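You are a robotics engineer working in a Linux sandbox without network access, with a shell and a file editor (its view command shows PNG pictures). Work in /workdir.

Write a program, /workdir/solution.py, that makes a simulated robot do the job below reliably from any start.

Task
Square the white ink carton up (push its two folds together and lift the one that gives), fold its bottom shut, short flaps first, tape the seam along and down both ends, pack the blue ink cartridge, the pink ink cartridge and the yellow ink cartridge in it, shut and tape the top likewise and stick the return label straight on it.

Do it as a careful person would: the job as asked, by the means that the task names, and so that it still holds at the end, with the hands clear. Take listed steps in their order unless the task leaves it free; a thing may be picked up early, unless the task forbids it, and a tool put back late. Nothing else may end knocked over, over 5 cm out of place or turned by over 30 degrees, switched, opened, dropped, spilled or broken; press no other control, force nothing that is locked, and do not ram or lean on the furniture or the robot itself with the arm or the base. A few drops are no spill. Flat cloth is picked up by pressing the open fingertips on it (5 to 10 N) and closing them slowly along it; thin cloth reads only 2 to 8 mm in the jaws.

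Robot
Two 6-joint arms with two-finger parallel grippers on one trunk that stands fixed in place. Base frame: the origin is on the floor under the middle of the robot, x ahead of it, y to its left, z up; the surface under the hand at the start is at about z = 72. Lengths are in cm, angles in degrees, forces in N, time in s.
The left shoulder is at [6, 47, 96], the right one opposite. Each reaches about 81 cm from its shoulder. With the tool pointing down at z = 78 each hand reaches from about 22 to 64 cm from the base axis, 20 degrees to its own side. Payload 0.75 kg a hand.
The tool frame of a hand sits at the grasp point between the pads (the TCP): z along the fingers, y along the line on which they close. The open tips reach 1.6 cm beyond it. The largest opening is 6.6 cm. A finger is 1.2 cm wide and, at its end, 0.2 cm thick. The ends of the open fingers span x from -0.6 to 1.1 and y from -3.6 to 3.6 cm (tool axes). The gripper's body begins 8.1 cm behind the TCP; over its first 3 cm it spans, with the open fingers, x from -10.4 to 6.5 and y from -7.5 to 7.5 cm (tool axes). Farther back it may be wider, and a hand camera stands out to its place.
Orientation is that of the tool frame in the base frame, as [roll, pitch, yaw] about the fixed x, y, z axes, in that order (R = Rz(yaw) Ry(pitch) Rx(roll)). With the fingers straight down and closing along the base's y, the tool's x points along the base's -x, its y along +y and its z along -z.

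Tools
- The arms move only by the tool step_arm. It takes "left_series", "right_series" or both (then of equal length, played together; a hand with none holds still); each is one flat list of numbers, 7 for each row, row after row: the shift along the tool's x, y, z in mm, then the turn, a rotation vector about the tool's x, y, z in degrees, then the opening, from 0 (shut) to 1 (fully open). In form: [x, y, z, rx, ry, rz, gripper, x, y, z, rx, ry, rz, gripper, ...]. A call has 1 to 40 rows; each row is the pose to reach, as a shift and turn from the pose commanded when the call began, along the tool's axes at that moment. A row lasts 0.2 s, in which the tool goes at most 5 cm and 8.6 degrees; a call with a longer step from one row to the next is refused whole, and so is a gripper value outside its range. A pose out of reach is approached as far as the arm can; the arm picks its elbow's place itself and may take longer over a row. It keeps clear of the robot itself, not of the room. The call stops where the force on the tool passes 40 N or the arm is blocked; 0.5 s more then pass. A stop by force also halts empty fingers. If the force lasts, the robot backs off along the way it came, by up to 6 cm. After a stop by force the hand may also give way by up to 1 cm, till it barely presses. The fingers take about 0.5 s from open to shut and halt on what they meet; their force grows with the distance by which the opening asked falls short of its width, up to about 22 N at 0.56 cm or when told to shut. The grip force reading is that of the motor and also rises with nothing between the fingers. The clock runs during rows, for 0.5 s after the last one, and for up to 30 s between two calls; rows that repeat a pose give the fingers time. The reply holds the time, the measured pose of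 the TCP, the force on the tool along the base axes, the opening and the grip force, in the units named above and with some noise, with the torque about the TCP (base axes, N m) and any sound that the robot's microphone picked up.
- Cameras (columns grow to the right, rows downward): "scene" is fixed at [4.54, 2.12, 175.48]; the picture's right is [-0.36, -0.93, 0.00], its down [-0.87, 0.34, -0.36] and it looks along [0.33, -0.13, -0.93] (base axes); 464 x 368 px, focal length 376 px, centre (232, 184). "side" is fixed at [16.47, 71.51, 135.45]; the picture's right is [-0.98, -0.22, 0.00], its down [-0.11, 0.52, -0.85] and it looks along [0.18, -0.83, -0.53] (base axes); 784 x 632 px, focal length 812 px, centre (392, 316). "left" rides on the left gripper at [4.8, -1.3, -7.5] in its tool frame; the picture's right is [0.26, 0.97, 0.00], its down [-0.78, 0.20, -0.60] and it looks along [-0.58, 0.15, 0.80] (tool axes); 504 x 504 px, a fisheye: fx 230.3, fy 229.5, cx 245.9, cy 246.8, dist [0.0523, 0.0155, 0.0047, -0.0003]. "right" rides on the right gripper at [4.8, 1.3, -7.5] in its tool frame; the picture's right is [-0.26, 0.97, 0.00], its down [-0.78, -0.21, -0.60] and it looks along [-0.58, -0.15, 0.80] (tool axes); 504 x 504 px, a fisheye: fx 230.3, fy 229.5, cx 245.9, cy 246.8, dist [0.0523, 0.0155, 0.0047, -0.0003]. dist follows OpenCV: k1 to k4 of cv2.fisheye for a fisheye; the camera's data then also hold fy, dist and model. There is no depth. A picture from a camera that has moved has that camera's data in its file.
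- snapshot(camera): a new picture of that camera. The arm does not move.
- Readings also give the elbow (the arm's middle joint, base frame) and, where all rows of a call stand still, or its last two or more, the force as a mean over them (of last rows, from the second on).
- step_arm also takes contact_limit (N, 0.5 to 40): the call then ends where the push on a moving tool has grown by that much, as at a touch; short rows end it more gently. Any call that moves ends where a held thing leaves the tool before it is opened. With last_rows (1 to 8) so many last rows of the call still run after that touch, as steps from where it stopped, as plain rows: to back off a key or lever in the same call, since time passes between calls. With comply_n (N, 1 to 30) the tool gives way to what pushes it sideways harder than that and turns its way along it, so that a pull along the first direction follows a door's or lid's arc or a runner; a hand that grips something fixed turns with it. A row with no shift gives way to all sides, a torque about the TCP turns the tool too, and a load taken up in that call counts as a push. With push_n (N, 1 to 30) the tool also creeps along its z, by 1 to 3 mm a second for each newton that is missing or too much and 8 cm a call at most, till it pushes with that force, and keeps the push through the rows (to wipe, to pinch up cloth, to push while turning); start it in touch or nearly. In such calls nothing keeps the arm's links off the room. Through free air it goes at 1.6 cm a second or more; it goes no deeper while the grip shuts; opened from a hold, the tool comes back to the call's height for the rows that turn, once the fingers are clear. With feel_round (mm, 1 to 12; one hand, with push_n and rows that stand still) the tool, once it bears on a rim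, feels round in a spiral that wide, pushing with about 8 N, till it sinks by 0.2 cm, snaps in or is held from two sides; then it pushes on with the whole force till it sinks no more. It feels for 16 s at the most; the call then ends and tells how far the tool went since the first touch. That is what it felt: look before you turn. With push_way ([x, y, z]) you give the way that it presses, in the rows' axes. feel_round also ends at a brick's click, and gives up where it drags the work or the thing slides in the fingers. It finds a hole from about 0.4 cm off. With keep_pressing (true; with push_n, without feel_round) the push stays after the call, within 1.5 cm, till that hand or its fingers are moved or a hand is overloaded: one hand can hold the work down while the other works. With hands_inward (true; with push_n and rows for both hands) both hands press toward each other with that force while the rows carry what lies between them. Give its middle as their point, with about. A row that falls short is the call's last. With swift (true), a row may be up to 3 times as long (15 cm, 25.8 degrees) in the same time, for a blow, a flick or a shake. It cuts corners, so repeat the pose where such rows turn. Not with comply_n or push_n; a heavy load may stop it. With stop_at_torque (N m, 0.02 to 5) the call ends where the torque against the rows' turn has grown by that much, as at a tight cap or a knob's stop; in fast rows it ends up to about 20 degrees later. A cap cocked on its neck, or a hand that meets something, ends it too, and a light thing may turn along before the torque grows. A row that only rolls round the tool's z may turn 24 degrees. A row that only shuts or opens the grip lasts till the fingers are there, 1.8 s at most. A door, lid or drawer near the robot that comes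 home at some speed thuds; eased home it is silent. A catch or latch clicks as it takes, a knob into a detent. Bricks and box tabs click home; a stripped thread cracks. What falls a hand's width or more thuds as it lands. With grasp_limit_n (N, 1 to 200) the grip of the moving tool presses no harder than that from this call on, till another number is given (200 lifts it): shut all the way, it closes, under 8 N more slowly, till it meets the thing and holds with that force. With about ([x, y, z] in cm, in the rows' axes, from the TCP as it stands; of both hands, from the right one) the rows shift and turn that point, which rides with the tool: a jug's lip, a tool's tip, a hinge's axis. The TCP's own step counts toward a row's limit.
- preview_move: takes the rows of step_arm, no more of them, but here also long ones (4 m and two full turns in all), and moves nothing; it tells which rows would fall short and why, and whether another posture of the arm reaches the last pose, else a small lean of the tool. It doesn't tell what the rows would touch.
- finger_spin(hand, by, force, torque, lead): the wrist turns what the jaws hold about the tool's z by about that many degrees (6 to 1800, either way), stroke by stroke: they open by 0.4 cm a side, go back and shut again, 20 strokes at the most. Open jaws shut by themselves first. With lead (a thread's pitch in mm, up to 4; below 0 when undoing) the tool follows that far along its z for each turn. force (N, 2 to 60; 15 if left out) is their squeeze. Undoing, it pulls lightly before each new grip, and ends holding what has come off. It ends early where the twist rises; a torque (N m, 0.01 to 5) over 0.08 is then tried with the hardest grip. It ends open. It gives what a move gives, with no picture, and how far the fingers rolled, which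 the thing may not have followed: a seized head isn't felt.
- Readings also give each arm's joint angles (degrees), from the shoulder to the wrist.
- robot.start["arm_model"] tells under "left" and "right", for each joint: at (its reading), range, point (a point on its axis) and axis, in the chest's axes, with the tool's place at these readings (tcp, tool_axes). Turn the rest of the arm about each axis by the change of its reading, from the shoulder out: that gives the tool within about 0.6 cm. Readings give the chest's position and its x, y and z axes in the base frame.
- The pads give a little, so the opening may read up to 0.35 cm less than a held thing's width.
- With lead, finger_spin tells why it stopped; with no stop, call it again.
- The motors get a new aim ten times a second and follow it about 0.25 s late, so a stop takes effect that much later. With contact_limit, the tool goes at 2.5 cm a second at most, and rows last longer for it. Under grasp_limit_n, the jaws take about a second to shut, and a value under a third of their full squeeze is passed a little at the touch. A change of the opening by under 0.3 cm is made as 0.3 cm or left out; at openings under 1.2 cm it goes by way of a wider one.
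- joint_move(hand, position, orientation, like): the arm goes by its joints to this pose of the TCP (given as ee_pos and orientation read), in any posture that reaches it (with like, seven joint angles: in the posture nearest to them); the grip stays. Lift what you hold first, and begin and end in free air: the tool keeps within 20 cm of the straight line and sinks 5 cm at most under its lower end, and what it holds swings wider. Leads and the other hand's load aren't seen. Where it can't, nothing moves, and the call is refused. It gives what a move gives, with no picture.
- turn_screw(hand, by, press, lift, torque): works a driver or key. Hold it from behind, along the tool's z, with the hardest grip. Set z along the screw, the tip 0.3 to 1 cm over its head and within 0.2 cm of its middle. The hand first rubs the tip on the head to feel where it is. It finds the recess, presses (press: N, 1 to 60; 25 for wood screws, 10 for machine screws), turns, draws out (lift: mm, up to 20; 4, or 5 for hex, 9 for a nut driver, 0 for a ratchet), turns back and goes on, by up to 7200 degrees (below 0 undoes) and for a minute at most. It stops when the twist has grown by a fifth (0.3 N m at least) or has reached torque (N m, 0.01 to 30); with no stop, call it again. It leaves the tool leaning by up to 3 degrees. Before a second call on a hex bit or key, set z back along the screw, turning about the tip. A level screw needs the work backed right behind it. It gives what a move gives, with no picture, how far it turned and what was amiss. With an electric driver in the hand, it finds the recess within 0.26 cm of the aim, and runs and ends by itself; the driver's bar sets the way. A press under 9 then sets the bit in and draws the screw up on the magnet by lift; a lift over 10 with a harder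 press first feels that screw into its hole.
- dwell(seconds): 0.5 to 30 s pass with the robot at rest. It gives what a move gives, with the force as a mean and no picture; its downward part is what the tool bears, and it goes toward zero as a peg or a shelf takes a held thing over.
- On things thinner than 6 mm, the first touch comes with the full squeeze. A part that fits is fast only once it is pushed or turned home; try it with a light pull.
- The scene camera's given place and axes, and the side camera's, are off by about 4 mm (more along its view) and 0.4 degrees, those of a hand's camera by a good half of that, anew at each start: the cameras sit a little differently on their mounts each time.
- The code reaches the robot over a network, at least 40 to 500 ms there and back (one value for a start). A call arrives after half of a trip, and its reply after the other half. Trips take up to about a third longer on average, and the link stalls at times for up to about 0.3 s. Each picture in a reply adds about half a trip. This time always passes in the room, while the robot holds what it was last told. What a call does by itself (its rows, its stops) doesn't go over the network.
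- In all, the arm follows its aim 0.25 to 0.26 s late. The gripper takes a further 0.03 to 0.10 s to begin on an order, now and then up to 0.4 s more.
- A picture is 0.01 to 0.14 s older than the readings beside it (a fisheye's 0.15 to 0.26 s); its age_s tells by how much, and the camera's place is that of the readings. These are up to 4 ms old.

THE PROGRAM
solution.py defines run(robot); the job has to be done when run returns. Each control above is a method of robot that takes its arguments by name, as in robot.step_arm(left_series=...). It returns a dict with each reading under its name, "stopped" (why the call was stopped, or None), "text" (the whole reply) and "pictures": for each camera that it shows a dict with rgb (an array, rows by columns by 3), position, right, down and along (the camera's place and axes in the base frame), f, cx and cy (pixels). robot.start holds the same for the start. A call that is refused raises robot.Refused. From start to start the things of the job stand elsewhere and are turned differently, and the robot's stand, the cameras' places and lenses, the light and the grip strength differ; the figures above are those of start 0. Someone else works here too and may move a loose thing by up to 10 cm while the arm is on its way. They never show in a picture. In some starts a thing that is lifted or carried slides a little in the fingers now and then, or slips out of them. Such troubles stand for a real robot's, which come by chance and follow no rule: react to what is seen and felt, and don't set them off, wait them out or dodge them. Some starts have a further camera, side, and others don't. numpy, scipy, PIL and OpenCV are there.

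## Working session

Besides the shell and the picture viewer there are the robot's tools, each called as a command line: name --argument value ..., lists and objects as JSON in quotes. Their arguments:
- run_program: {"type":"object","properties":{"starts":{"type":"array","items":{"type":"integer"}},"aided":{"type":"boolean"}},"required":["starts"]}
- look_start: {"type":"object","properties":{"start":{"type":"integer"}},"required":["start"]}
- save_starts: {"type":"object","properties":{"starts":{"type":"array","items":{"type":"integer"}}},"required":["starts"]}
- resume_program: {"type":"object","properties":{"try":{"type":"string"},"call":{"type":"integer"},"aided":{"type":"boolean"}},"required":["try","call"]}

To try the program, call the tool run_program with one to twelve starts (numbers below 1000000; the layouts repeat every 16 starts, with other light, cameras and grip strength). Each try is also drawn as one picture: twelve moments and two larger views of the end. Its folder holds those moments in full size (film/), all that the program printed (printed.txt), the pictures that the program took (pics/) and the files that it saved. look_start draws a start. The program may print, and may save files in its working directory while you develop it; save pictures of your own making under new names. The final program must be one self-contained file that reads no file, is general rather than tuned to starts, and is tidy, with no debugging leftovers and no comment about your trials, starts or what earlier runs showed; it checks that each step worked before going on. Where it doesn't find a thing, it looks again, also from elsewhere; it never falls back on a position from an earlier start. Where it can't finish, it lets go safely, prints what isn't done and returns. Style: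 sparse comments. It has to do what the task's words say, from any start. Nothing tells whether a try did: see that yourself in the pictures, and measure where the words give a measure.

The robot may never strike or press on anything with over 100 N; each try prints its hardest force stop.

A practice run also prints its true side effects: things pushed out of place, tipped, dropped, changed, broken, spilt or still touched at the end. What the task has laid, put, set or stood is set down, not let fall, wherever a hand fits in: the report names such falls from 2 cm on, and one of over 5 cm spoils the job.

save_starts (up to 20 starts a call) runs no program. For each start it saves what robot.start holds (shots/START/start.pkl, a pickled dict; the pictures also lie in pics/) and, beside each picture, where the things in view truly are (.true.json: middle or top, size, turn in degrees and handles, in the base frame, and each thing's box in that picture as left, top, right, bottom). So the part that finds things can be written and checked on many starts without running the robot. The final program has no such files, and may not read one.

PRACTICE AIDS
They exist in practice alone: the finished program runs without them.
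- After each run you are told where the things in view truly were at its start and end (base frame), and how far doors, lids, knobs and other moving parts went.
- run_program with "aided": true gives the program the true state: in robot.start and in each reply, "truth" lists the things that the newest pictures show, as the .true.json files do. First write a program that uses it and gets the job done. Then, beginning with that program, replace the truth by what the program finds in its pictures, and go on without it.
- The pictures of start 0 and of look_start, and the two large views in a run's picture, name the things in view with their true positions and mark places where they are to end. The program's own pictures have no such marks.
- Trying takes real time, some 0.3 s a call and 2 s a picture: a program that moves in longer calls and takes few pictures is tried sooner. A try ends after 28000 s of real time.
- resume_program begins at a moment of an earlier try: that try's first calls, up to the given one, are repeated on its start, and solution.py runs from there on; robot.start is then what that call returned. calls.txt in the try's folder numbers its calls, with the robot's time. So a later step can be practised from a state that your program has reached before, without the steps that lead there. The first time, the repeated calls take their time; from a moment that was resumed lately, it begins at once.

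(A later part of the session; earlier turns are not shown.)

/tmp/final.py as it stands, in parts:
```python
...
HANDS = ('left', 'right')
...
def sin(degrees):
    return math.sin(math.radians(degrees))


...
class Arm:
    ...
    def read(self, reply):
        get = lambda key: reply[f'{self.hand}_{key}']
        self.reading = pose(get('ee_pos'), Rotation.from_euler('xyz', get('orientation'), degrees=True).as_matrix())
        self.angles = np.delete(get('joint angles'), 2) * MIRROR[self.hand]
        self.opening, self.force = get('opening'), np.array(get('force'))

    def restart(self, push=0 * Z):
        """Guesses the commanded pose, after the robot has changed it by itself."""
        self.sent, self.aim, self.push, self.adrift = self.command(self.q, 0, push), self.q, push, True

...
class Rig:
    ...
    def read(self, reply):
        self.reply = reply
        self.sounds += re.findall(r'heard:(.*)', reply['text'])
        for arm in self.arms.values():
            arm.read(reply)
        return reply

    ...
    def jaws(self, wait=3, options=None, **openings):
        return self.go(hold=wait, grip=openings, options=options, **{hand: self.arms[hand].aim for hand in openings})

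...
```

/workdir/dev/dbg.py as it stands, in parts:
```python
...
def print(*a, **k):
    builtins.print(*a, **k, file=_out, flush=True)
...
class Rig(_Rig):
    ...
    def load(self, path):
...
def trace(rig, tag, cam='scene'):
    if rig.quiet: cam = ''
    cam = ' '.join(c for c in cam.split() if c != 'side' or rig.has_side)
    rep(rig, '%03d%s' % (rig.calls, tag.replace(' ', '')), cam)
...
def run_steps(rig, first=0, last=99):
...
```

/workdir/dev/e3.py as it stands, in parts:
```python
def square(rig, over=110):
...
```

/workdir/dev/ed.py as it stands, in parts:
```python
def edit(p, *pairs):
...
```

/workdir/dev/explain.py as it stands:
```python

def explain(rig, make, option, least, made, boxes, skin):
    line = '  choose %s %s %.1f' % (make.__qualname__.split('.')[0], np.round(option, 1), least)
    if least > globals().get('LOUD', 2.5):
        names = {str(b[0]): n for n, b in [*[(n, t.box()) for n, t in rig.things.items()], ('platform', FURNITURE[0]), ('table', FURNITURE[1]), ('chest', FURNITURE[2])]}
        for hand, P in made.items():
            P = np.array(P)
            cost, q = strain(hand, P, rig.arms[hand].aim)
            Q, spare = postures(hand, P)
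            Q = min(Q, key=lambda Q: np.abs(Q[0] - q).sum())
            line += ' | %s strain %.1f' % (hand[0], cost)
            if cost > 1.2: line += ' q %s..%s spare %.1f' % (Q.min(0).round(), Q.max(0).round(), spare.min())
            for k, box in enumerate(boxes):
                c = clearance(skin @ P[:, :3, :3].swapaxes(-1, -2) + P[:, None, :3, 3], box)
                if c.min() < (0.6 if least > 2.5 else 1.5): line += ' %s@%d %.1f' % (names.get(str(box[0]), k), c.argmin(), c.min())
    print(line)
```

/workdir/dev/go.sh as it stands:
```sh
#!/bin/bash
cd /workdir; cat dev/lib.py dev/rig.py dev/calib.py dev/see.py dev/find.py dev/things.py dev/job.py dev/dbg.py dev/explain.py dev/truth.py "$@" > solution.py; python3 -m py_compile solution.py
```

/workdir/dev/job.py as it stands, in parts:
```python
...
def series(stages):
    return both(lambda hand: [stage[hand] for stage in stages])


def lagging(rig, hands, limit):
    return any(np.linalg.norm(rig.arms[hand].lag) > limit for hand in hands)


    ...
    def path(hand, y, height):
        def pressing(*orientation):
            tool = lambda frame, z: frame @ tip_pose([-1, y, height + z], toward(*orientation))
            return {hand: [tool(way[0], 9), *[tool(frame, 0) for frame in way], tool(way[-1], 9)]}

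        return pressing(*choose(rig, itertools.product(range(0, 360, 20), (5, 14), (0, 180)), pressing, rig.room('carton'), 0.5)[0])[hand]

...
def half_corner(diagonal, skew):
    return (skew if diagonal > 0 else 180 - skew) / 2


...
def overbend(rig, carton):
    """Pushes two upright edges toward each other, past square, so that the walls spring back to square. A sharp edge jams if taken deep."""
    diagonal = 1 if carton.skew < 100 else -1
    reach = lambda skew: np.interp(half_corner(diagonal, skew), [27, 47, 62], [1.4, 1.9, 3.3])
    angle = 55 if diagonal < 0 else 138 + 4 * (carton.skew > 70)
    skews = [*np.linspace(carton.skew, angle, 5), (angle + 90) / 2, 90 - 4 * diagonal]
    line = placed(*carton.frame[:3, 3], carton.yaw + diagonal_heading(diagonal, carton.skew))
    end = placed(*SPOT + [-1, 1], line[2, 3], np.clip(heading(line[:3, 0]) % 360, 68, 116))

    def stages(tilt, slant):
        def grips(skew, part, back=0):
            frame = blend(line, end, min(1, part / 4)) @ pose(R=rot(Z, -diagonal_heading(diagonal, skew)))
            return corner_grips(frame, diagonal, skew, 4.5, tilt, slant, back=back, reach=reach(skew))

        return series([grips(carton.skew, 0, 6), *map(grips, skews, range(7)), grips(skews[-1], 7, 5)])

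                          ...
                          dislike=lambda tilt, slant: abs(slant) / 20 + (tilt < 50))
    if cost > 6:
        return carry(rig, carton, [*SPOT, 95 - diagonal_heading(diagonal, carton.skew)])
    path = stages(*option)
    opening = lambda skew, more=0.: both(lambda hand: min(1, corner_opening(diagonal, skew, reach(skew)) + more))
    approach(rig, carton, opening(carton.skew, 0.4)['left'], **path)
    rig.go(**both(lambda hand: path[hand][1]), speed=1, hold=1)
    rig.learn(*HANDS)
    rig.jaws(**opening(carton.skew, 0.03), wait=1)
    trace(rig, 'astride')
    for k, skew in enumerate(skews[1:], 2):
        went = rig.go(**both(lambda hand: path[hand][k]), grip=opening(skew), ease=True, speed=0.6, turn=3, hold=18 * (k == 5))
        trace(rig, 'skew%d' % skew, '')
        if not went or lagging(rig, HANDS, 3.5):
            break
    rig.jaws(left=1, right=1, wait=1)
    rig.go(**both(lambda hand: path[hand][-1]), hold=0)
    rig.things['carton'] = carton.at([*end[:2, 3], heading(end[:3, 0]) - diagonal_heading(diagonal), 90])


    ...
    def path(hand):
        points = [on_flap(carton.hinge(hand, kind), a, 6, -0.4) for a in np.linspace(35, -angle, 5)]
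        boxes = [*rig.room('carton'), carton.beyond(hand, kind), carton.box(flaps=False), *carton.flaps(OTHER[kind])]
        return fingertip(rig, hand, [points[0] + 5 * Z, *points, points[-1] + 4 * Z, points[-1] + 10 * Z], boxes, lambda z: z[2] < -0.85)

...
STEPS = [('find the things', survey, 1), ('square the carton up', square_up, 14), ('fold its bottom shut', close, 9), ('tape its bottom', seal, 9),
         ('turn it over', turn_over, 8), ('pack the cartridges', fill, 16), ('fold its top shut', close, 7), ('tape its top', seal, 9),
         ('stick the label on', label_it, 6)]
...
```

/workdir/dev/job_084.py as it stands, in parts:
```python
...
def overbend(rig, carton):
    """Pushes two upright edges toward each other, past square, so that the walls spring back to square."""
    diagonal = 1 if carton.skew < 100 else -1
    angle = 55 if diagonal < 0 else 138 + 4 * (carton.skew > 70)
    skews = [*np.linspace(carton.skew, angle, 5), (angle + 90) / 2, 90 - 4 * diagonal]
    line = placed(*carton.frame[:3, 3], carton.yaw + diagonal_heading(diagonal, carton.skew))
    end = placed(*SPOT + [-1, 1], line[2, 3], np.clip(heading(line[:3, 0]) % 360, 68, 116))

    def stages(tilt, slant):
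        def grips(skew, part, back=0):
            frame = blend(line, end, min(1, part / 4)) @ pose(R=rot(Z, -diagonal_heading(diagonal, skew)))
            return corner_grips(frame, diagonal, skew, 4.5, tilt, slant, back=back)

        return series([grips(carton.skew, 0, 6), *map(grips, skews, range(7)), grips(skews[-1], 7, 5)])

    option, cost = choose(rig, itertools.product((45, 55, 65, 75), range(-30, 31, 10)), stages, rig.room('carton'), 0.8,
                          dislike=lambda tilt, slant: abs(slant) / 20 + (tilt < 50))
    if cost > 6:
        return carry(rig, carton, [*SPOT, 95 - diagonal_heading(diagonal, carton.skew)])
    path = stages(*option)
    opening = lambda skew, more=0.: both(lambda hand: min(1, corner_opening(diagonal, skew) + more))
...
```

```bash
cd /workdir; sed -n 1,278p dev/things.py | cut -c1-240
```

```text
HALF, CARD, FLAP, LENGTH = np.array([11.15, 7.68]), 0.35, 7.5, 12.55
RIM = {'down': 17.4, 'up': 9.95}
WORKING, FOLDING, PACKING, CLEAR = np.array([[39.5, -10.5, 139], [40, -6.5, 128], [41, -3.3, 128], [49.5, 6, 0]])
SPOT = np.array([42., -9])
OTHER = {'left': 'right', 'right': 'left', 'short': 'long', 'long': 'short'}
FACING = {'left': np.eye(4), 'right': pose(R=rot(Z, 180))}
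ORIENTATIONS = [(azimuth, tilt, roll) for azimuth in range(0, 360, 15) for tilt in (0, 13, 22, 31, 40, 50, 60)
                for roll in range(0, 360, 30) if tilt or not roll]
KINDS, WIDTH = ('short', 'long'), {'short': HALF[1], 'long': HALF[0]}
CARTRIDGE, LABEL = np.array([1.5, 4.5, 2.6]), np.array([5.7, 3.8])
COLOURS = ('blue', 'pink', 'yellow')
CARTRIDGES = [colour + ' cartridge' for colour in COLOURS]


class Thing:
    """Something that stands or lies on the table, placed by x, y, yaw and perhaps further numbers."""
    height, spread, yaws, roam, marks, view = TABLE, [3, 3, 8], range(0, 360, 15), 45, 0, None

    def __init__(self, x, y, yaw):
        self.numbers, self.frame = np.array([x, y, yaw]), placed(x, y, self.height, yaw)

    def at(self, numbers):
        return type(self)(*numbers)

    def box(self):
        return self.frame @ self.body[0], self.body[1]

    def solids(self):
        return [corners(self.box())]

    def cover(self):
        return [self.box()]

    def seen(self, view):
        return view.pale

    def guesses(self):
        return [self.numbers]

    def found(self, rig, view, wide=False):
        """The thing as a view shows it, near this place or anywhere; None if it doesn't. One that has slipped from the hand may have toppled."""
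        slipped = self.name in rig.slipped
        fits = filter(None, (way.fitted(rig, view, wide or slipped) for way in (self.ways() if slipped else [self])))
        return max(fits, key=lambda fit: fit.area * (1.08 if fit.height == self.height else 1), default=None)

    def fitted(self, rig, view, wide):
        known = view.free(rig, [box for name in set(self.hiders) & set(rig.things) - {self.name, rig.held} for box in rig.things[name].cover()])
        starts = [[*x[:2], yaw, *x[3:]] for x in self.guesses() for yaw in (self.yaws if wide else x[2] + np.array([0, -10, 10]))]
        seen = closed(self.seen(view) * known, view.pixels(self.marks / 2))
        area, quality, x = view.locate(seen, known, lambda x: self.at(x).solids(), starts, self.spread, self.roam if wide else 12)
        thing = self.at(x)
        thing.view, thing.area = view, area
        thing.quality = rig.fitted = quality  #D
        return thing if quality > 0.5 else None


class Leaflet(Thing):
    name, yaws, roam, hiders = 'leaflet', range(-30, 31, 15), 22, ('carton',)
    body = span([0, -21.1, 0], [0.3, 21.1, 29.7], pose(R=rot(Y, 30)))

    def found(self, rig, view, wide=False):
        """Little of it may be in view, so a fit that has turned away has rather caught the carton."""
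        seen = super().found(rig, view, wide)
        return seen if wide or seen and abs(seen.numbers[2] - self.numbers[2]) < 10 else None


class Label(Thing):
    """The label on its feeder, x from its free end into the feeder."""
    name, height, yaws, marks, hiders = 'label', 79.5, range(-60, 61, 15), 2, ('leaflet', 'carton')
    body = span([-5.7, -6, -7.5], [8.6, 6, 0])

    def at(self, numbers):
        return Label(*numbers[:2], wrap(numbers[2], 180))

    def solids(self):
        return [corners(span([*-LABEL, 0], [*LABEL, 0], self.frame))]

    def seen(self, view):
        return view.pale * ramp(view.bright, 0.55, 0.85)


class Gun(Thing):
    """The tape gun, on its side or tumbled onto its roll; its frame is in the roller, x away from the handle."""
    name, hiders = 'gun', ('leaflet', 'carton')
    body = span([-29.5, -1.2, -2.9], [1.2, 11.3, 2.9])

    def __init__(self, x, y, yaw, tumbled=False):
        self.tumbled, self.height = tumbled, TABLE + (14.7 if tumbled else 2.9)
        super().__init__(x, y, yaw)
        self.frame = self.frame @ pose(R=rot(Y, -21.3 * tumbled) @ rot(X, -90 * tumbled))

    def at(self, numbers):
        return Gun(*numbers, self.tumbled)

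    def ways(self):
        return [Gun(*self.numbers, tumbled) for tumbled in (False, True)]

    def solids(self):
        return [apply(self.frame, part) for part in GUN_BLUE]

    def cover(self):
        return [span([-29.4, 2, -1.5], [-15, 8, 1.5], self.frame), span([-15.5, 1, -2.6], [-5.5, 11, 2.6], self.frame), span([-6, -1, -2.6], [1, 4, 2.6], self.frame)]

    def seen(self, view):
        return view.tints['blue']


class Cartridge(Thing):
    yaws, marks, hiders = range(0, 180, 20), 0.8, ('leaflet', 'label', 'carton', 'gun', *CARTRIDGES)

    def __init__(self, colour, half, *numbers):
        self.colour, self.name, self.half, self.height, self.body = colour, colour + ' cartridge', half, TABLE + half[2], span(-half, half)
        super().__init__(*numbers)

    def at(self, numbers):
        return Cartridge(self.colour, self.half, *numbers)

    def ways(self):
        return [self, Cartridge(self.colour, self.half[::-1], *self.numbers)]

    def seen(self, view):
        own = view.tints[self.colour]
        rest = np.maximum(view.pale, ramp(-view.bright, -0.36, -0.26)) * (1 + own - sum(view.tints.values()))
        core = blur(own, 1) > 0.3
        both = np.maximum(own, rest * grown(core, view.pixels(6)))
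        patches = cv2.connectedComponents(np.uint8(closed(both, 1) > 0.5))[1]
        return both * grown(np.isin(patches, patches[core]) & (patches > 0), 1)


class Flat(Thing):
    """The lying carton: its frame is under the middle of the wall that stays on the table, x along the folds."""
    name, spread, yaws, roam, hiders = 'carton', [3, 3, 8, 12], range(-45, 46, 9), 25, ('leaflet', 'label', 'gun', *CARTRIDGES)

    def __init__(self, x, y, yaw, skew=2.):
        super().__init__(x, y, yaw)
        self.numbers, self.skew = np.array([x, y, yaw, skew]), abs(skew)

    def rise(self, skew=None):
        return np.array([0, -15 * cos(skew or self.skew), 0.35 + 15 * sin(skew or self.skew)])

    def box(self):
        return span([-LENGTH, self.rise()[1] - 11.2, 0], [LENGTH, 11.2, self.rise()[2] + CARD], self.frame)

    def solids(self):
        wall = corners(span([-LENGTH, -11.1, 0], [LENGTH, 11.1, CARD]))
        return [apply(self.frame, np.vstack([wall, wall + self.rise()]))]

    def guesses(self):
        return [[*self.numbers[:3], skew] for skew in (self.skew, 2, 35)]


class Carton(Thing):
    """The standing carton: its frame lies level with the short flaps' hinges, x toward the left hand's end."""
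    name, yaws, hiders = 'carton', range(10, 190, 6), Flat.hiders

    def __init__(self, way, x, y, yaw, skew=90., *angles):
        self.way, self.middle, self.yaw, self.skew = way, np.array([x, y]), wrap(yaw - 100, 180) + 100, skew
        self.frame = placed(x, y, TABLE + RIM[way], self.yaw)
        self.bent = dict(zip(itertools.product(HANDS, KINDS), angles or [0] * 4))

    @property
    def numbers(self):
        return np.array([*self.middle, self.yaw, self.skew, *self.bent.values()])

    @property
    def spread(self):
        return [3, 3, 8, 10 if self.way == 'down' else 3, *[0.05 if angle > 89 or abs(angle) < 1 else 12 for angle in self.bent.values()]]

    @property
    def marks(self):
        return 10 * (min(self.bent.values()) > 89)

    def at(self, numbers):
        return Carton(self.way, *numbers, *self.numbers[len(numbers):])

    def bend(self, **angles):
        self.bent.update({(hand, kind): angle for hand in HANDS for kind, angle in angles.items()})

    def hinge(self, hand, kind):
        """A flap's frame: x out of the carton, y along the hinge."""
        if kind == 'short':
            return self.frame @ FACING[hand] @ placed(HALF[0], 0, 0, self.skew - 90)
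        side = -1 if self.yaw > 90 else 1
        return self.frame @ FACING[hand] @ placed(side * HALF[1] * cos(self.skew), side * HALF[1] * sin(self.skew), 0.4, side * 90)

    def flaps(self, *kinds):
        return [span([-CARD / 2, -WIDTH[kind], 0], [CARD / 2, WIDTH[kind], FLAP], self.hinge(hand, kind) @ pose(R=rot(Y, -angle)))
                for (hand, kind), angle in self.bent.items() if kind in kinds]

    def walls(self):
        return [span([-CARD / 2, -WIDTH[kind], -RIM[self.way]], [CARD / 2, WIDTH[kind], 0], self.hinge(hand, kind)) for hand, kind in self.bent]

    def cover(self):
        return self.walls() + self.flaps(*KINDS)

    def solids(self):
        parts = [corners(box) for box in self.cover()]
        return parts + [np.vstack(parts[:4])] * (self.way == 'up')

    def box(self, flaps=True):
        out = 0.3 + flaps * FLAP * sin(-min(0, *self.bent.values()))
        above = flaps * (1 + FLAP * cos(min(90, *map(abs, self.bent.values()))))
        half = HALF * [1, sin(self.skew)] + [HALF[1] * abs(cos(self.skew)) + out, out]
        return span([*-half, -RIM[self.way]], [*half, above], self.frame)

    def beyond(self, hand, kind):
        """The other hand's half of the room."""
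        return span([-40, -40, -20], [-WIDTH[OTHER[kind]] - 0.7, 40, 40], self.hinge(hand, kind))

    def guesses(self):
        return [self.numbers + np.eye(8)[3] * self.spread[3] * more for more in (0, -1, 1, -2, 2)]


LOOKOUTS = [np.array([waist, -8, 92, 0, 88, roll]) for waist, roll in ((20, 0), (45, 90), (0, -90))]


def views(rig):
    """Views of the table: with the arms out of the way, then from the hands."""
    rig.swing(**PARKED)
    yield View(rig.picture('scene'))
    for angles in LOOKOUTS:
        rig.swing(**{hand: angles * MIRROR[hand] for hand in HANDS})
        yield from (View(rig.picture(hand)) for hand in HANDS)


def find(rig, *guesses):
    """Looks for a thing, which may be as any of the guesses has it, and notes where the others are now."""
    name = guesses[0].name
    rig.things[name] = guesses[0]
    for view in views(rig):
        for wide in (False, True):
            if fits := [thing for guess in guesses if (thing := guess.found(rig, view, wide))]:
                rig.things[name] = thing = max(fits, key=lambda thing: thing.area)
                for other in rig.things.values() if view.camera.name == 'scene' else ():
                    rig.things[other.name] = other is not thing and other.found(rig, view) or other
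                report(rig, 'find', thing, guesses[0], wide)  #D
                return thing
            print('  !! not found', name, view.camera.name, wide, rig.fitted)  #D
    raise Failed(f'the {name} is not to be seen')


def apart(a, b):
    return np.linalg.norm(a.numbers[:2] - b.numbers[:2]) > 1.3 or abs(wrap(a.numbers[2] - b.numbers[2], 180)) > 8 or a.height != b.height


def confirm(rig, thing, camera='scene'):
    """Makes sure that a thing was not moved while the hands were on their way."""
    doubted = rig.doubted.pop(thing.name, None)
    if not doubted or apart(doubted, thing):
        seen = thing.found(rig, View(rig.picture(camera)))
        report(rig, 'confirm', seen, thing, camera)  #D
        if not seen or apart(seen, thing):
            rig.doubted[thing.name], rig.things[thing.name] = thing, seen or thing
            raise Again(f'the {thing.name} has moved')


def approach(rig, thing, opening, camera='scene', **paths):
    rig.swing(**paths, grip={hand: opening for hand in paths})
    rig.learn(*paths)
    confirm(rig, thing, camera)


def first_guesses():
    return Leaflet(75, -8, 0), Flat(45, 0, 0), Label(50, 30, 0), Gun(60, -40, 0), *[Cartridge(colour, CARTRIDGE, 45, -25, 0) for colour in COLOURS]


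def survey(rig):
    if not (calibrate(rig) or calibrate(rig)):
        raise Failed('the arms and cameras do not agree')
    view = next(views(rig))
    rig.table = see_table(view)
    for guess in first_guesses():
        rig.things[guess.name] = guess.found(rig, view, wide=True) or find(rig, guess)
        report(rig, 'survey', rig.things[guess.name], guess, '')  #D
    rig.home = rig.things['gun']
    return True
```

```bash
cd /workdir; cat > dev/e62.py <<'EOF'
def run(robot):
    STEPS[1] = (*STEPS[1][:2], 5)
    run_steps(Rig(robot), 0, 1)
EOF
bash dev/go.sh dev/e62.py
```

```text
(no output)
```

run_program --starts '[106]' --aided true

```text
start 106: the program ran to its end; ended at 238 s after 101 calls; force stops 0; side effects: none; picture: runs/094_start106/film.png
truly, at the start (base frame, cm): blue ink cartridge middle [33.6, -36.6, 74.6], turned 2.0 degrees; white ink carton inside top [35.8, 8.3, 79.8], turned -84.0 degrees; pink ink cartridge middle [57.6, -37.4, 74.6], turned -176.0 degrees; yellow ink cartridge middle [42.9, -32.7, 74.6], turned -174.0 degrees; return label middle [57.2, 30.0, 79.5], turned -119.0 degrees; white ink carton left bottom flap middle [31.4, 11.3, 72.8], turned to 0.0 degrees (shut 90.0, open 0.0); white ink carton left wall middle [39.8, 12.3, 72.8], turned to 2.0 degrees (shut 90.0, open 0.0); white ink carton front bottom flap middle [31.4, 7.8, 72.2], turned to 0.0 degrees (shut 90.0, open 0.0); white ink carton back bottom flap middle [33.0, -7.1, 73.1], turned to 0.0 degrees (shut 90.0, open 0.0); white ink carton left top flap middle [48.3, 13.2, 72.8], turned to 0.0 degrees (shut 90.0, open 0.0); white ink carton back wall middle [41.9, -6.1, 73.1], turned to 178.0 degrees (shut 90.0, open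 0.0); white ink carton front top flap middle [49.0, 9.8, 72.2], turned to 0.0 degrees (shut 90.0, open 0.0); white ink carton back top flap middle [50.7, -5.1, 73.1], turned to 0.0 degrees (shut 90.0, open 0.0); label feeder middle [59.5, 28.7, 75.7], turned -119.0 degrees
truly, at the end (base frame, cm): white ink carton middle [33.7, -5.7, 84.6], turned -112.0 degrees; blue ink cartridge middle [33.6, -36.6, 74.6], turned 2.0 degrees; white ink carton inside top [40.8, -8.6, 89.1], turned -112.0 degrees; pink ink cartridge middle [57.6, -37.4, 74.6], turned -176.0 degrees; yellow ink cartridge middle [42.9, -32.7, 74.6], turned -174.0 degrees; return label middle [57.2, 30.0, 79.5], turned -119.0 degrees; white ink carton right bottom flap middle [37.0, -18.0, 93.1], turned to 1.2 degrees (shut 90.0, open 0.0); white ink carton right wall middle [37.0, -18.1, 84.6], turned to 97.3 degrees (shut 90.0, open 0.0)
truly, parts that move: white ink carton left bottom flap turns from 90 (shut) to 0 (open) degrees: 0 at the start, -1 to 0 on the way, -1 at the end; white ink carton left wall turns from 90 (shut) to 0 (open) degrees: 2 at the start, 2 to 133.3 on the way, 97.3 at the end; white ink carton front bottom flap turns from 90 (shut) to 0 (open) degrees: 0 at the start, 0 to 0.3 on the way, -0 at the end; white ink carton back bottom flap turns from 90 (shut) to 0 (open) degrees: 0 at the start, -2.4 to 0 on the way, -0.1 at the end; white ink carton left top flap turns from 90 (shut) to 0 (open) degrees: 0 at the start, -0.1 to 0 on the way, -0.1 at the end; white ink carton back wall turns from 90 (shut) to 0 (open) degrees: 178 at the start, 46.7 to 178 on the way, 82.7 at the end; white ink carton front top flap turns from 90 (shut) to 0 (open) degrees: 0 at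 the start, -0.8 to 1.9 on the way, -0.5 at the end; white ink carton back top flap turns from 90 (shut) to 0 (open) degrees: 0 at the start, 0 to 1 on the way, 0.9 at the end
```

```bash
cd /workdir; cut -c1-260 runs/094_start106/out.txt | tail -50; sed -n 55,130p runs/093_start106/calls.txt | cut -c1-200
```

```text
{'left': 762, 'right': 673} 0.018248793740582168 [ 0.57 -0.09 -0.69 -0.04  0.01 -0.11] 
 [[-0.59  0.13 -0.13  2.01 -0.09 -1.3  -0.08  0.19  0.23  0.01  0.04 -0.06]
 [ 1.69  0.43 -0.43 -5.05 -0.57  0.4   0.19 -0.18  0.05 -0.21 -0.19  0.06]]
survey q0.91 leafle 69.7,-5.0,2.2 | off -5.3,3.0,2.2 
survey q0.96 carton 40.2,8.8,6.2,6.3 | off -4.8,8.8,6.2 
survey q1.02 label 57.3,30.2,-30.1 err 0.1,0.2,-1.1 | off 7.3,0.2,-30.1 
survey q0.86 gun 72.7,-54.7,362.4 | off 12.7,-14.7,362.4 
survey q0.97 blue c 33.9,-37.0,1.5 err 0.3,-0.4,-0.5 | off -11.1,-12.0,1.5 
survey q0.83 pink c 57.9,-37.2,3.3 err 0.3,0.2,-0.7 | off 12.9,-12.2,3.3 
survey q0.94 yellow 43.0,-32.4,7.2 err 0.1,0.3,1.2 | off -2.0,-7.4,7.2 
ck after 0 28 t 54 real 93
#### 1 square the carton up
find q0.96 carton 40.2,8.8,6.2,6.3 | off 0.0,0.0,0.0 
  choose squeeze [ 0 90] 0.2
  choose squeeze [-5 47 90] 29.6 | l strain 0.5 platform@2 -1.0 chest@1 -5.6
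  choose draw [340  14   0] 0.4
  choose draw [40 14  0] 0.3
confirm q0.93 carton 40.1,8.8,6.1,7.8 err -0.1,0.0,-0.2,5.8 | off -0.1,0.0,-0.1 scene
035drawn l 48.4,14.1,73.0 lag 0.1,-0.1,-0.2 F -2,2,11 | r 48.3,-16.3,73.3 lag 0.2,-0.2,-0.2 F -6,-1,9 |  LW=2
ck round 38 t 85 real 141
find q0.96 carton 49.3,6.2,-0.1,5.5 | off -0.2,0.2,-0.1 
  choose squeeze [ 0 90] 0.4
  choose squeeze [ 0 47 90] 0.7
confirm q0.95 carton 49.4,6.2,-0.2,5.6 err -0.0,0.1,-0.2,3.6 | off 0.0,0.0,-0.2 scene
045pinned l 37.6,5.7,72.5 lag 0.2,-0.0,-0.1 F -5,3,15 | r 46.4,-18.2,75.4 lag -0.1,-0.0,-0.1 F 0,0,-0 |  LW=2
050touch l 37.7,5.7,72.5 lag 0.2,-0.0,-0.1 F -2,2,10 | r 46.8,-16.9,73.7 lag -0.0,-0.0,0.0 F -6,-5,0 |  LW=2
052a24 l 37.7,5.8,72.5 lag 0.1,-0.1,-0.1 F -3,4,12 | r 46.8,-16.1,78.4 lag -0.3,0.6,0.8 F 4,-6,-1 |  C=[49.8, 6.2, 72.2]/-90/0 LW=18
056a95 l 38.0,6.0,72.5 lag -0.1,-0.3,-0.1 F -1,4,12 | r 47.3,-0.6,89.1 lag -0.8,-0.3,-2.1 F 6,3,13 |  C=[49.9, 7.1, 72.2]/-88/0 LW=93
ck round 60 t 136 real 241
find q0.97 carton 50.0,7.3,3.2,38.2 | off 0.7,1.2,3.3 
  choose stand [ 20  30 -90   0] 1.4
confirm q0.96 carton 50.1,7.4,2.8,37.8 err 0.2,0.2,0.5,-1.4 | off 0.1,0.1,-0.4 scene
066astride l 29.7,52.0,107.6 lag 0.1,0.1,0.4 F 0,0,0 | r 40.7,0.9,81.5 lag 0.1,0.0,-0.0 F 1,1,-1 |  C=[49.9, 7.1, 72.2]/-88/0 lb=-1 LW=39 rb=1
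070pinched l 29.7,52.0,107.6 lag 0.1,0.1,0.4 F 0,-0,-1 | r 49.1,1.4,91.8 lag 0.1,0.0,-0.1 F 0,1,-0 |  C=[52.2, 6.8, 77.7]/-87/27 bb=-2 ft=2 lb=-1 LW=43 rb=1
073hang l 29.7,52.0,107.6 lag 0.1,0.1,0.4 F -0,-0,0 | r 47.3,-6.1,98.3 lag 0.0,-0.0,0.0 F -6,-3,-3 |  C=[35.3, -2.3, 88.2]/-90/88 bb=-2 ft=1 lb=-1 LW=50 rb=1
076down l 29.7,52.0,107.6 lag 0.1,0.1,0.4 F 0,0,0 | r 47.3,-6.0,94.3 lag 0.0,0.0,0.1 F -3,-2,-3 |  C=[35.2, -2.0, 84.7]/-90/90 ft=1 lb=-1 LW=50 rb=1
ck round 79 t 180 real 311
find q0.91 carton 41.3,-6.7,89.8,50.4,0,0,-0,-0 err 0.2,0.2,-0.2,0.1,nan,nan,-1,nan | off -0.7,-0.7,-0.2 
  choose overbend [65  0] 1.2
confirm q0.92 carton 41.3,-6.7,89.7,50.4,0,0,-0,-0 err 0.2,0.2,-0.3,0.1,1,0,-1,0 | off -0.0,0.0,-0.1 scene
087astride l 35.8,8.9,85.0 lag -0.0,-0.0,-0.0 F -1,2,-0 | r 46.9,-22.4,84.8 lag -0.1,0.2,0.0 F 3,-2,-1 |  C=[35.5, -1.8, 84.7]/-89/90 lb=-1 LW=47 rb=1
089skew72 l 36.7,7.3,84.9 lag -0.3,-0.6,-0.0 F -5,13,4 | r 46.8,-21.9,84.9 lag -0.7,1.1,0.0 F -0,-10,1 |  C=[35.7, -2.9, 84.6]/-92/90 bt=1 lb=-1 LW=54 rb=1
090skew94 l 37.2,4.5,84.8 lag -0.1,-0.3,0.1 F -1,1,-1 | r 45.4,-19.2,85.0 lag -0.2,0.3,-0.1 F 3,-2,-1 |  C=[33.6, -5.6, 84.6]/-106/90 ft=-1 lb=-1 LW=94 rb=1
091skew116 l 38.4,1.6,84.7 lag -0.2,-0.4,0.2 F -2,4,-0 | r 44.2,-16.8,85.1 lag -0.2,0.3,-0.2 F -2,-2,-1 |  C=[33.5, -7.7, 84.6]/-113/90 ft=-1 lb=-1 LW=115 rb=1
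093skew138 l 38.9,-1.5,84.6 lag 0.1,-0.0,0.3 F -0,-0,0 | r 43.3,-14.7,85.0 lag -0.3,0.2,-0.1 F -4,-2,0 |  C=[33.4, -8.0, 84.6]/-132/90 bt=1 ft=-1 lb=-1 LW=133 rb=1
094skew114 l 38.1,1.2,84.4 lag -0.1,-0.1,0.5 F 2,-3,-2 | r 44.0,-17.1,84.8 lag 0.0,-0.0,0.1 F 6,1,-2 |  C=[33.5, -6.5, 84.6]/-126/90 lb=-1 LW=118 rb=1
095skew86 l 36.6,4.4,84.7 lag 0.1,0.1,0.2 F 2,-1,-1 | r 45.4,-20.4,84.9 lag -0.0,-0.1,0.0 F 2,0,-0 |  C=[33.7, -5.7, 84.6]/-112/90 lb=-1 LW=97 rb=1
ck round 97 t 228 real 399
find q0.91 carton 41.2,-7.6,68.3,97.8,0,0,-0,-0 err 0.1,0.0,0.3,0.5,nan,nan,-1,nan | off 0.2,0.4,-7.2 
ck after 1 101 t 237 real 415
55 149.5 s step_arm
56 149.7 s snapshot
57 153.9 s step_arm
58 158.1 s step_arm
59 161.8 s step_arm
60 167.0 s step_arm
61 170.0 s step_arm
62 172.3 s step_arm
63 173.9 s step_arm
64 179.1 s step_arm
65 179.3 s snapshot
66 187.8 s step_arm
67 189.3 s joint_move
68 192.7 s step_arm
69 192.9 s snapshot
70 196.5 s step_arm
71 198.8 s step_arm
72 199.9 s step_arm
73 202.1 s step_arm
74 204.6 s step_arm
75 207.3 s step_arm
76 209.6 s step_arm
77 211.2 s step_arm
78 213.2 s step_arm
79 215.8 s step_arm
80 217.4 s joint_move
81 222.3 s step_arm
82 223.3 s joint_move
83 223.6 s snapshot
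84 232.0 s step_arm
85 233.6 s joint_move
86 237.3 s step_arm
87 237.5 s snapshot
88 241.1 s step_arm
89 243.6 s step_arm
90 246.1 s step_arm
91 248.7 s step_arm
92 251.1 s step_arm
93 259.9 s step_arm
94 261.0 s step_arm
95 262.5 s step_arm
96 264.5 s step_arm
97 267.3 s step_arm
98 268.8 s joint_move
99 273.5 s step_arm
100 273.8 s snapshot
101 282.6 s step_arm
102 284.1 s joint_move
103 287.4 s step_arm
104 287.7 s snapshot
105 291.4 s step_arm
106 293.3 s step_arm
107 294.2 s step_arm
108 295.6 s step_arm
109 297.8 s step_arm
110 300.4 s step_arm
111 303.1 s step_arm
112 305.5 s step_arm
113 307.0 s step_arm
114 309.0 s step_arm
115 311.6 s step_arm
116 313.2 s joint_move
117 318.1 s step_arm
118 319.1 s joint_move
119 319.3 s snapshot
120 328.1 s step_arm
121 329.6 s joint_move
122 332.9 s step_arm
123 333.2 s snapshot
124 336.8 s step_arm
125 338.6 s step_arm
126 340.4 s step_arm
127 342.9 s step_arm
128 345.1 s step_arm
129 347.9 s step_arm
130 350.5 s step_arm
```

```bash
cd /workdir; sed -n 78,98p runs/094_start106/calls.txt | cut -c1-200; python3 - <<'EOF'
import re
t=open('/workdir/runs/094_start106/replies.txt').read()
for m in re.finditer(r'#(\d+)\n(.*?)\n\n',t,re.S):
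    if 84<=int(m[1])<=95:
        print(m[1], ' | '.join(l[:110] for l in m[2].split('\n') if re.match(r'(left|right)_(opening|grip|force)|stop|heard|note',l) or not re.match(r'(left|right)|chest|time|pic',l)))
EOF
ls runs/093_start106/film runs/093_start106/pics | head -60; cat runs/093_start106/printed.txt | head
```

```text
78 178.3 s step_arm
79 179.9 s step_arm
80 185.1 s step_arm
81 185.3 s snapshot
82 193.7 s step_arm
83 195.2 s joint_move
84 198.5 s step_arm
85 198.8 s snapshot
86 202.3 s step_arm
87 204.1 s step_arm
88 204.3 s snapshot
89 206.2 s step_arm
90 208.6 s step_arm
91 210.8 s step_arm
92 219.6 s step_arm
93 220.5 s step_arm
94 222.5 s step_arm
95 224.9 s step_arm
96 226.5 s step_arm
97 228.1 s step_arm
98 230.6 s step_arm
84 left_force: [-1.4, -0.9, -0.9] | left_opening: 3.8 | left_grip_force: 0.1 | right_force: [2.5, -0.1, -0.7] | right_opening: 3.83 | right_grip_force: 0.1
86 left_force: [-0.5, 0.2, 0.4] | left_opening: 3.8 | left_grip_force: 0.0 | right_force: [0.8, -0.3, -0.9] | right_opening: 3.83 | right_grip_force: 0.0
87 left_force: [-1.3, 1.8, -0.1] | left_opening: 1.36 | left_grip_force: 6.1 | right_force: [2.8, -2.1, -0.8] | right_opening: 1.62 | right_grip_force: 12.9
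89 left_force: [-4.9, 12.8, 3.5] | left_opening: 1.82 | left_grip_force: 4.9 | right_force: [-0.4, -9.6, 0.8] | right_opening: 2.72 | right_grip_force: 30.4
90 left_force: [-0.8, 1.3, -0.7] | left_opening: 2.83 | left_grip_force: 0.0 | right_force: [2.7, -1.5, -0.7] | right_opening: 2.63 | right_grip_force: 0.9
91 left_force: [-1.6, 3.6, -0.1] | left_opening: 4.98 | left_grip_force: 1.0 | right_force: [-1.5, -2.5, -0.7] | right_opening: 5.03 | right_grip_force: 0.2
92 left_force: [-2.6, 5.3, 1.6] | left_opening: 6.12 | left_grip_force: 0.0 | right_force: [-3.2, -3.1, 0.5] | right_opening: 6.17 | right_grip_force: 0.4
93 left_force: [-0.2, -0.1, 0.1] | left_opening: 6.12 | left_grip_force: 0.1 | right_force: [-4.3, -2.5, 0.3] | right_opening: 6.17 | right_grip_force: 0.0
94 left_force: [2.3, -2.7, -2.3] | left_opening: 4.78 | left_grip_force: 0.7 | right_force: [6.5, 0.7, -1.8] | right_opening: 4.78 | right_grip_force: 0.3
95 left_force: [1.8, -1.3, -1.2] | left_opening: 2.44 | left_grip_force: 0.0 | right_force: [2.3, 0.5, -0.4] | right_opening: 2.44 | right_grip_force: 0.1
runs/093_start106/film:
00_0s.png
01_54s.png
02_89s.png
03_139s.png
04_193s.png
05_251s.png
06_352s.png
07_428s.png
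08_496s.png
09_552s.png
10_608s.png
11_688s.png

runs/093_start106/pics:
000_left.json
000_left.png
000_right.json
000_right.png
000_scene.json
000_scene.png
000_side.json
000_side.png
002_scene.json
002_scene.png
004_left.json
004_left.png
006_right.json
006_right.png
008_left.json
008_left.png
009_right.json
009_right.png
012_left.json
012_left.png
013_right.json
013_right.png
015_left.json
015_left.png
016_right.json
016_right.png
019_left.json
019_left.png
020_right.json
020_right.png
023_left.json
023_left.png
024_right.json
024_right.png
026_left.json
026_left.png
027_right.json
027_right.png
030_left.json
030_left.png
031_right.json
031_right.png
034_scene.json
034_scene.png
037_scene.json
Stopped, since it does not work out. Not done: square the carton up; fold its bottom shut; tape its bottom; turn it over; pack the cartridges; fold its top shut; tape its top; stick the label on.
```

```bash
cd /workdir; cat dev/ed.py; python3 - <<'EOF'
import sys; sys.path.insert(0,'dev')
from ed import edit
edit('dev/job.py',
("""    \"\"\"Pushes two upright edges toward each other, past square, so that the walls spring back to square. A sharp edge jams if taken deep.\"\"\"
    diagonal = 1 if carton.skew < 100 else -1
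    reach = lambda skew: np.interp(half_corner(diagonal, skew), [27, 47, 62], [1.4, 1.9, 3.3])
    angle = 55 if diagonal < 0 else 138 + 4 * (carton.skew > 70)
    skews = [*np.linspace(carton.skew, angle, 5), (angle + 90) / 2, 90 - 4 * diagonal]
""",
"""    \"\"\"Pushes two upright edges toward each other, past square, so that the walls spring back to square.\"\"\"
    diagonal, sharp = 1 if carton.skew < 100 else -1, carton.skew < 62
    angle = 55 if diagonal < 0 else 138 + 4 * (carton.skew > 70)
    skews = [*np.linspace(max(carton.skew, 50), angle, 5), (angle + 90) / 2, 90 - 4 * diagonal]
    skews[0] = carton.skew

    def reach(skew):
        \"\"\"A sharp edge jams if it gets deep into the jaws, so they stay narrow until it has widened.\"\"\"
        half = half_corner(diagonal, skew)
        return 0.45 / sin(half) if sharp and skew <= skews[1] else np.interp(half, [27, 47, 62], [1.4, 1.9, 3.3])

"""),
("""        return series([grips(carton.skew, 0, 6), *map(grips, skews, range(7)), grips(skews[-1], 7, 5)])""",
"""        return series([grips(carton.skew, 0, 6), *map(grips, skews, range(7), [0.3 * sharp] + [0] * 6), grips(skews[-1], 7, 5)])"""),
("""    rig.jaws(**opening(carton.skew, 0.03), wait=1)
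""","""    rig.jaws(**opening(carton.skew, 0.03 * (not sharp)), wait=1)
"""),
("""        if not went or lagging(rig, HANDS, 3.5):
            break
""","""        print('   jaws', rig.left.opening, rig.right.opening, rig.reply['left_grip_force'], rig.reply['right_grip_force'])  #D
        if not went or lagging(rig, HANDS, 3.5):
            break
"""),
("""    trace(rig, 'astride')
    for k, skew""","""    print('   jaws', rig.left.opening, rig.right.opening, rig.reply['left_grip_force'], rig.reply['right_grip_force'])  #D
    trace(rig, 'astride', 'scene left right')
    for k, skew"""))
EOF
cat > dev/e63.py <<'EOF'
def run(robot):
    rig = Rig(robot).load('094_start106/ck_79.pkl')
    for arm in rig.arms.values(): arm.restart(); arm.grip = 1.
    STEPS[1] = (*STEPS[1][:2], 3)
    run_steps(rig, 1, 1)
EOF
bash dev/go.sh dev/e63.py
```

```text
def edit(p, *pairs):
    s=open(p).read()
    for a,b in pairs:
        if isinstance(a,tuple):
            i=s.index(a[0]); j=s.index(a[1],i); s=s[:i]+b+s[j:]
        else:
            assert s.count(a)==1,(p,a,s.count(a)); s=s.replace(a,b)
    open(p,'w').write(s)
```

resume_program --try "093_start106" --call 82 --aided true

```text
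start 106: the program ran to its end; ended at 283 s after 28 calls; force stops 1, the hardest at 40 N; side effects: none; picture: runs/095_start106/film.png
truly, at the start (base frame, cm): blue ink cartridge middle [33.6, -36.6, 74.6], turned 2.0 degrees; white ink carton inside top [35.8, 8.3, 79.8], turned -84.0 degrees; pink ink cartridge middle [57.6, -37.4, 74.6], turned -176.0 degrees; yellow ink cartridge middle [42.9, -32.7, 74.6], turned -174.0 degrees; return label middle [57.2, 30.0, 79.5], turned -119.0 degrees; white ink carton left bottom flap middle [31.4, 11.3, 72.8], turned to 0.0 degrees (shut 90.0, open 0.0); white ink carton left wall middle [39.8, 12.3, 72.8], turned to 2.0 degrees (shut 90.0, open 0.0); white ink carton front bottom flap middle [31.4, 7.8, 72.2], turned to 0.0 degrees (shut 90.0, open 0.0); white ink carton back bottom flap middle [33.0, -7.1, 73.1], turned to 0.0 degrees (shut 90.0, open 0.0); white ink carton left top flap middle [48.3, 13.2, 72.8], turned to 0.0 degrees (shut 90.0, open 0.0); white ink carton back wall middle [41.9, -6.1, 73.1], turned to 178.0 degrees (shut 90.0, open 0.0); white ink carton front top flap middle [49.0, 9.8, 72.2], turned to 0.0 degrees (shut 90.0, open 0.0); white ink carton back top flap middle [50.7, -5.1, 73.1], turned to 0.0 degrees (shut 90.0, open 0.0); label feeder middle [59.5, 28.7, 75.7], turned -119.0 degrees
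truly, at the end (base frame, cm): white ink carton middle [34.3, -6.4, 84.6], turned -106.0 degrees; blue ink cartridge middle [33.6, -36.6, 74.6], turned 2.0 degrees; white ink carton inside top [41.7, -8.5, 89.1], turned -106.0 degrees; pink ink cartridge middle [57.6, -37.4, 74.6], turned -176.0 degrees; yellow ink cartridge middle [42.9, -32.7, 74.6], turned -174.0 degrees; return label middle [57.2, 30.0, 79.5], turned -119.0 degrees; white ink carton right bottom flap middle [38.9, -18.1, 93.1], turned to 0.0 degrees (shut 90.0, open 0.0); white ink carton right wall middle [38.9, -18.1, 84.6], turned to 99.2 degrees (shut 90.0, open 0.0)
truly, parts that move: white ink carton left bottom flap turns from 90 (shut) to 0 (open) degrees: 0 at the start, -0.2 to 0 on the way, -0.2 at the end; white ink carton left wall turns from 90 (shut) to 0 (open) degrees: 2 at the start, 2 to 135 on the way, 99.2 at the end; white ink carton front bottom flap turns from 90 (shut) to 0 (open) degrees: 0 at the start, 0 to 0.6 on the way, 0.5 at the end; white ink carton back bottom flap turns from 90 (shut) to 0 (open) degrees: 0 at the start, -1.9 to 0 on the way, -0.4 at the end; white ink carton left top flap turns from 90 (shut) to 0 (open) degrees: 0 at the start, 0 to 0 on the way, -0 at the end; white ink carton back wall turns from 90 (shut) to 0 (open) degrees: 178 at the start, 45 to 178 on the way, 80.8 at the end; white ink carton front top flap turns from 90 (shut) to 0 (open) degrees: 0 at the start, -1.6 to 1.6 on the way, -0.2 at the end; white ink carton back top flap turns from 90 (shut) to 0 (open) degrees: 0 at the start, -0.1 to 4 on the way, 0.3 at the end
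```

```bash
cd /workdir; cut -c1-260 runs/095_start106/out.txt | tail -50; ls runs/095_start106 | head -40
```

```text
#### 1 square the carton up
find q0.92 carton 42.7,-10.3,99.1,36.0,0,0,0,0 err 0.1,0.2,0.1,0.7,nan,0,0,nan | off 0.7,-4.3,9.1 
  choose overbend [ 65 -10] 1.4
confirm q0.93 carton 42.7,-10.3,99.1,36.0,0,0,0,0 err 0.1,0.2,0.1,0.7,0,0,0,-0 | off 0.0,0.0,0.0 scene
   jaws 0.96 1.04 5.2 7.8
089astride l 35.8,5.9,85.0 lag 0.0,0.0,-0.1 F 1,-1,-1 | r 49.6,-26.6,84.8 lag -0.0,-0.1,-0.1 F 2,1,-0 |  C=[37.1, -5.0, 84.7]/-81/90 LW=35 rt=-1
  !! 93 ['stopped in row 6 (right hand): the held thing left the tool; the commanded pose is now the measured one']
094skew72 l 36.2,4.5,84.6 lag -0.0,-0.2,0.3 F -0,2,-0 | r 48.4,-24.0,84.7 lag -0.1,0.2,0.2 F -0,-1,-0 |  C=[35.2, -6.9, 84.6]/-94/90 LW=73 rt=-1
   jaws 0.92 0.88 0.7 0.1
095skew94 l 37.3,2.5,84.5 lag -0.0,-0.2,0.4 F -1,3,0 | r 46.6,-21.1,84.6 lag -0.1,0.4,0.3 F 0,-2,-2 |  C=[34.4, -8.2, 84.6]/-101/90 LW=97 rt=-1
   jaws 2.85 2.78 1.1 0.1
096skew116 l 38.6,0.9,84.5 lag -0.1,-0.3,0.4 F -0,3,-2 | r 44.5,-18.1,84.6 lag -0.1,0.3,0.3 F 2,-1,0 |  C=[34.5, -10.3, 84.6]/-104/90 LW=122 rt=-1
   jaws 5.01 4.95 0.5 0.1
098skew138 l 39.9,-0.0,84.4 lag -0.4,-0.5,0.5 F -1,4,1 | r 42.9,-16.3,84.7 lag -0.4,0.8,0.2 F -3,-7,1 |  C=[36.2, -7.4, 84.6]/-124/90 LW=135 rt=-1
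   jaws 6.16 6.16 1.0 0.1
099skew114 l 37.9,1.5,84.5 lag 0.0,-0.1,0.4 F 0,-1,-2 | r 43.9,-17.5,84.5 lag 0.2,0.1,0.4 F 0,-0,-2 |  C=[35.3, -7.6, 84.6]/-116/90 LW=123 rt=-1
   jaws 4.72 4.76 0.4 0.1
100skew86 l 36.0,4.2,84.5 lag 0.0,0.0,0.4 F 1,-2,-1 | r 45.7,-20.2,84.6 lag 0.2,-0.1,0.3 F -1,0,-0 |  C=[34.3, -6.4, 84.6]/-106/90 LW=99 rt=-1
   jaws 2.46 2.5 0.1 0.1
ck round 102 t 273 real 413
find q0.90 carton 42.0,-7.4,74.4,99.6,0,0,0,-0 err 0.1,-0.1,0.4,0.4,nan,nan,0,nan | off 1.0,0.6,-4.7 
ck after 1 107 t 283 real 430
089astride_left.pkl
089astride_left.png
089astride_right.pkl
089astride_right.png
089astride_scene.pkl
089astride_scene.png
calls.txt
ck_102.pkl
ck_107.pkl
film
film.png
out.txt
p083_scene.pkl
p083_scene.png
p087_scene.pkl
p087_scene.png
p107_scene.pkl
p107_scene.png
pics
printed.txt
replies.txt
solution.py
```

```bash
cd /workdir; cat /tmp/m8.py | head -40; cat runs/093_start110/printed.txt | head -20; grep -n "" runs/093_start110/calls.txt | sed -n '300,345p' | cut -c1-100; ls runs/093_start110/pics | tail -40 | tr '\n' ' '
```

```text
exec(open('/workdir/dev/env.py').read())
rig = offline('092_start48/ck_%d.pkl' % int(re.search(r'ck after 4 (\d+)', open('runs/092_start48/out.txt').read())[1]))
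for a in rig.arms.values(): a.aim = PARKED[a.hand]; a.angles = a.aim - a.offset
rig.things['gun'] = Gun(56.6, -49.8, 8)
carton = rig.things['carton'] = Carton('up', 38.4, -4.5, 127, 90, -45, -38, -45, -38)
for c, n in zip(COLOURS, ([21.8, -25, 3], [31, -34, -2], [40.7, -32, 86])): rig.things[c + ' cartridge'] = Cartridge(c, CARTRIDGE, *n)
def swing(grip=None, **g):
    P = g['right']
    print('opening', grip, 'q', [best_joints('right', p, PARKED['right']) for p in P[:2]])
    for T in P[:2]:
        print(T[:3, 3], T[:3, 2], 'cam', apply(T, [4.8, 1.3, -7.5]), T[:3, :3] @ [-0.58, -0.15, 0.8])
        for k, part in enumerate(HAND_PARTS): print('  part', k, 'platform %.1f' % clearance(apply(T, box_points(part, 0.5)), FURNITURE[0]), 'flaps %.1f' % min(clearance(apply(T, box_points(part, 0.5)), b) for b in carton.cover()))
    raise Stop
rig.swing = swing
try: pack(rig, carton, rig.things['blue cartridge'], -8.5)
except Stop: pass
Trying again, since the blue cartridge is not in the hand.
Trying again, since a finger has met something.
Trying again, since a finger has met something.
Trying again, since a finger has met something.
Trying again, since a finger has met something.
Trying again, since a finger has met something.
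Trying again, since a finger has met something.
Trying again, since a finger has met something.
Trying again, since a finger has met something.
Trying again, since a finger has met something.
Trying again, since a finger has met something.
Trying again, since an arm did not get where it should.
Stopped, since it does not work out. Not done: pack the cartridges; fold its top shut; tape its top; stick the label on.
300:300 853.7 s step_arm
301:301 858.2 s step_arm
302:302 860.7 s step_arm
303:303 862.7 s step_arm
304:304 864.2 s step_arm
305:305 868.1 s step_arm
306:306 868.3 s snapshot
307:307 877.1 s step_arm
308:308 877.3 s snapshot
309:309 880.5 s step_arm
310:310 882.2 s step_arm
311:311 883.8 s step_arm
312:312 888.5 s step_arm
313:313 888.7 s snapshot
314:314 897.6 s step_arm
315:315 897.8 s snapshot
316:316 901.1 s step_arm
317:317 902.9 s step_arm
318:318 904.4 s step_arm
319:319 909.5 s step_arm
320:320 909.7 s snapshot
321:321 918.4 s step_arm
322:322 918.6 s snapshot
323:323 921.9 s step_arm
324:324 923.6 s step_arm
325:325 925.1 s step_arm
326:326 929.9 s step_arm
327:327 930.1 s snapshot
328:328 938.9 s step_arm
329:329 939.1 s snapshot
330:330 942.7 s step_arm
331:331 944.4 s step_arm
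332:332 945.9 s step_arm
333:333 950.6 s step_arm
334:334 950.9 s snapshot
335:335 960.2 s step_arm
336:336 960.5 s snapshot
337:337 964.0 s step_arm
338:338 965.8 s step_arm
339:339 967.3 s step_arm
340:340 972.1 s step_arm
341:341 972.3 s snapshot
342:342 981.4 s step_arm
343:343 981.6 s snapshot
344:344 985.1 s step_arm
345:345 986.9 s step_arm
344_scene.json 344_scene.png 346_right.json 346_right.png 351_scene.json 351_scene.png 353_right.json 353_right.png 358_scene.json 358_scene.png 360_right.json 360_right.png 365_scene.json 365_scene.png 367_right.json 367_right.png 372_scene.json 372_scene.png 374_right.json 374_right.png 379_scene.json 379_scene.png 381_right.json 381_right.png 386_scene.json 386_scene.png 388_right.json 388_right.png 393_scene.json 393_scene.png 395_right.json 395_right.png 400_scene.json 400_scene.png 402_right.json 402_right.png 407_scene.json 407_scene.png 409_right.json 409_right.png 
```

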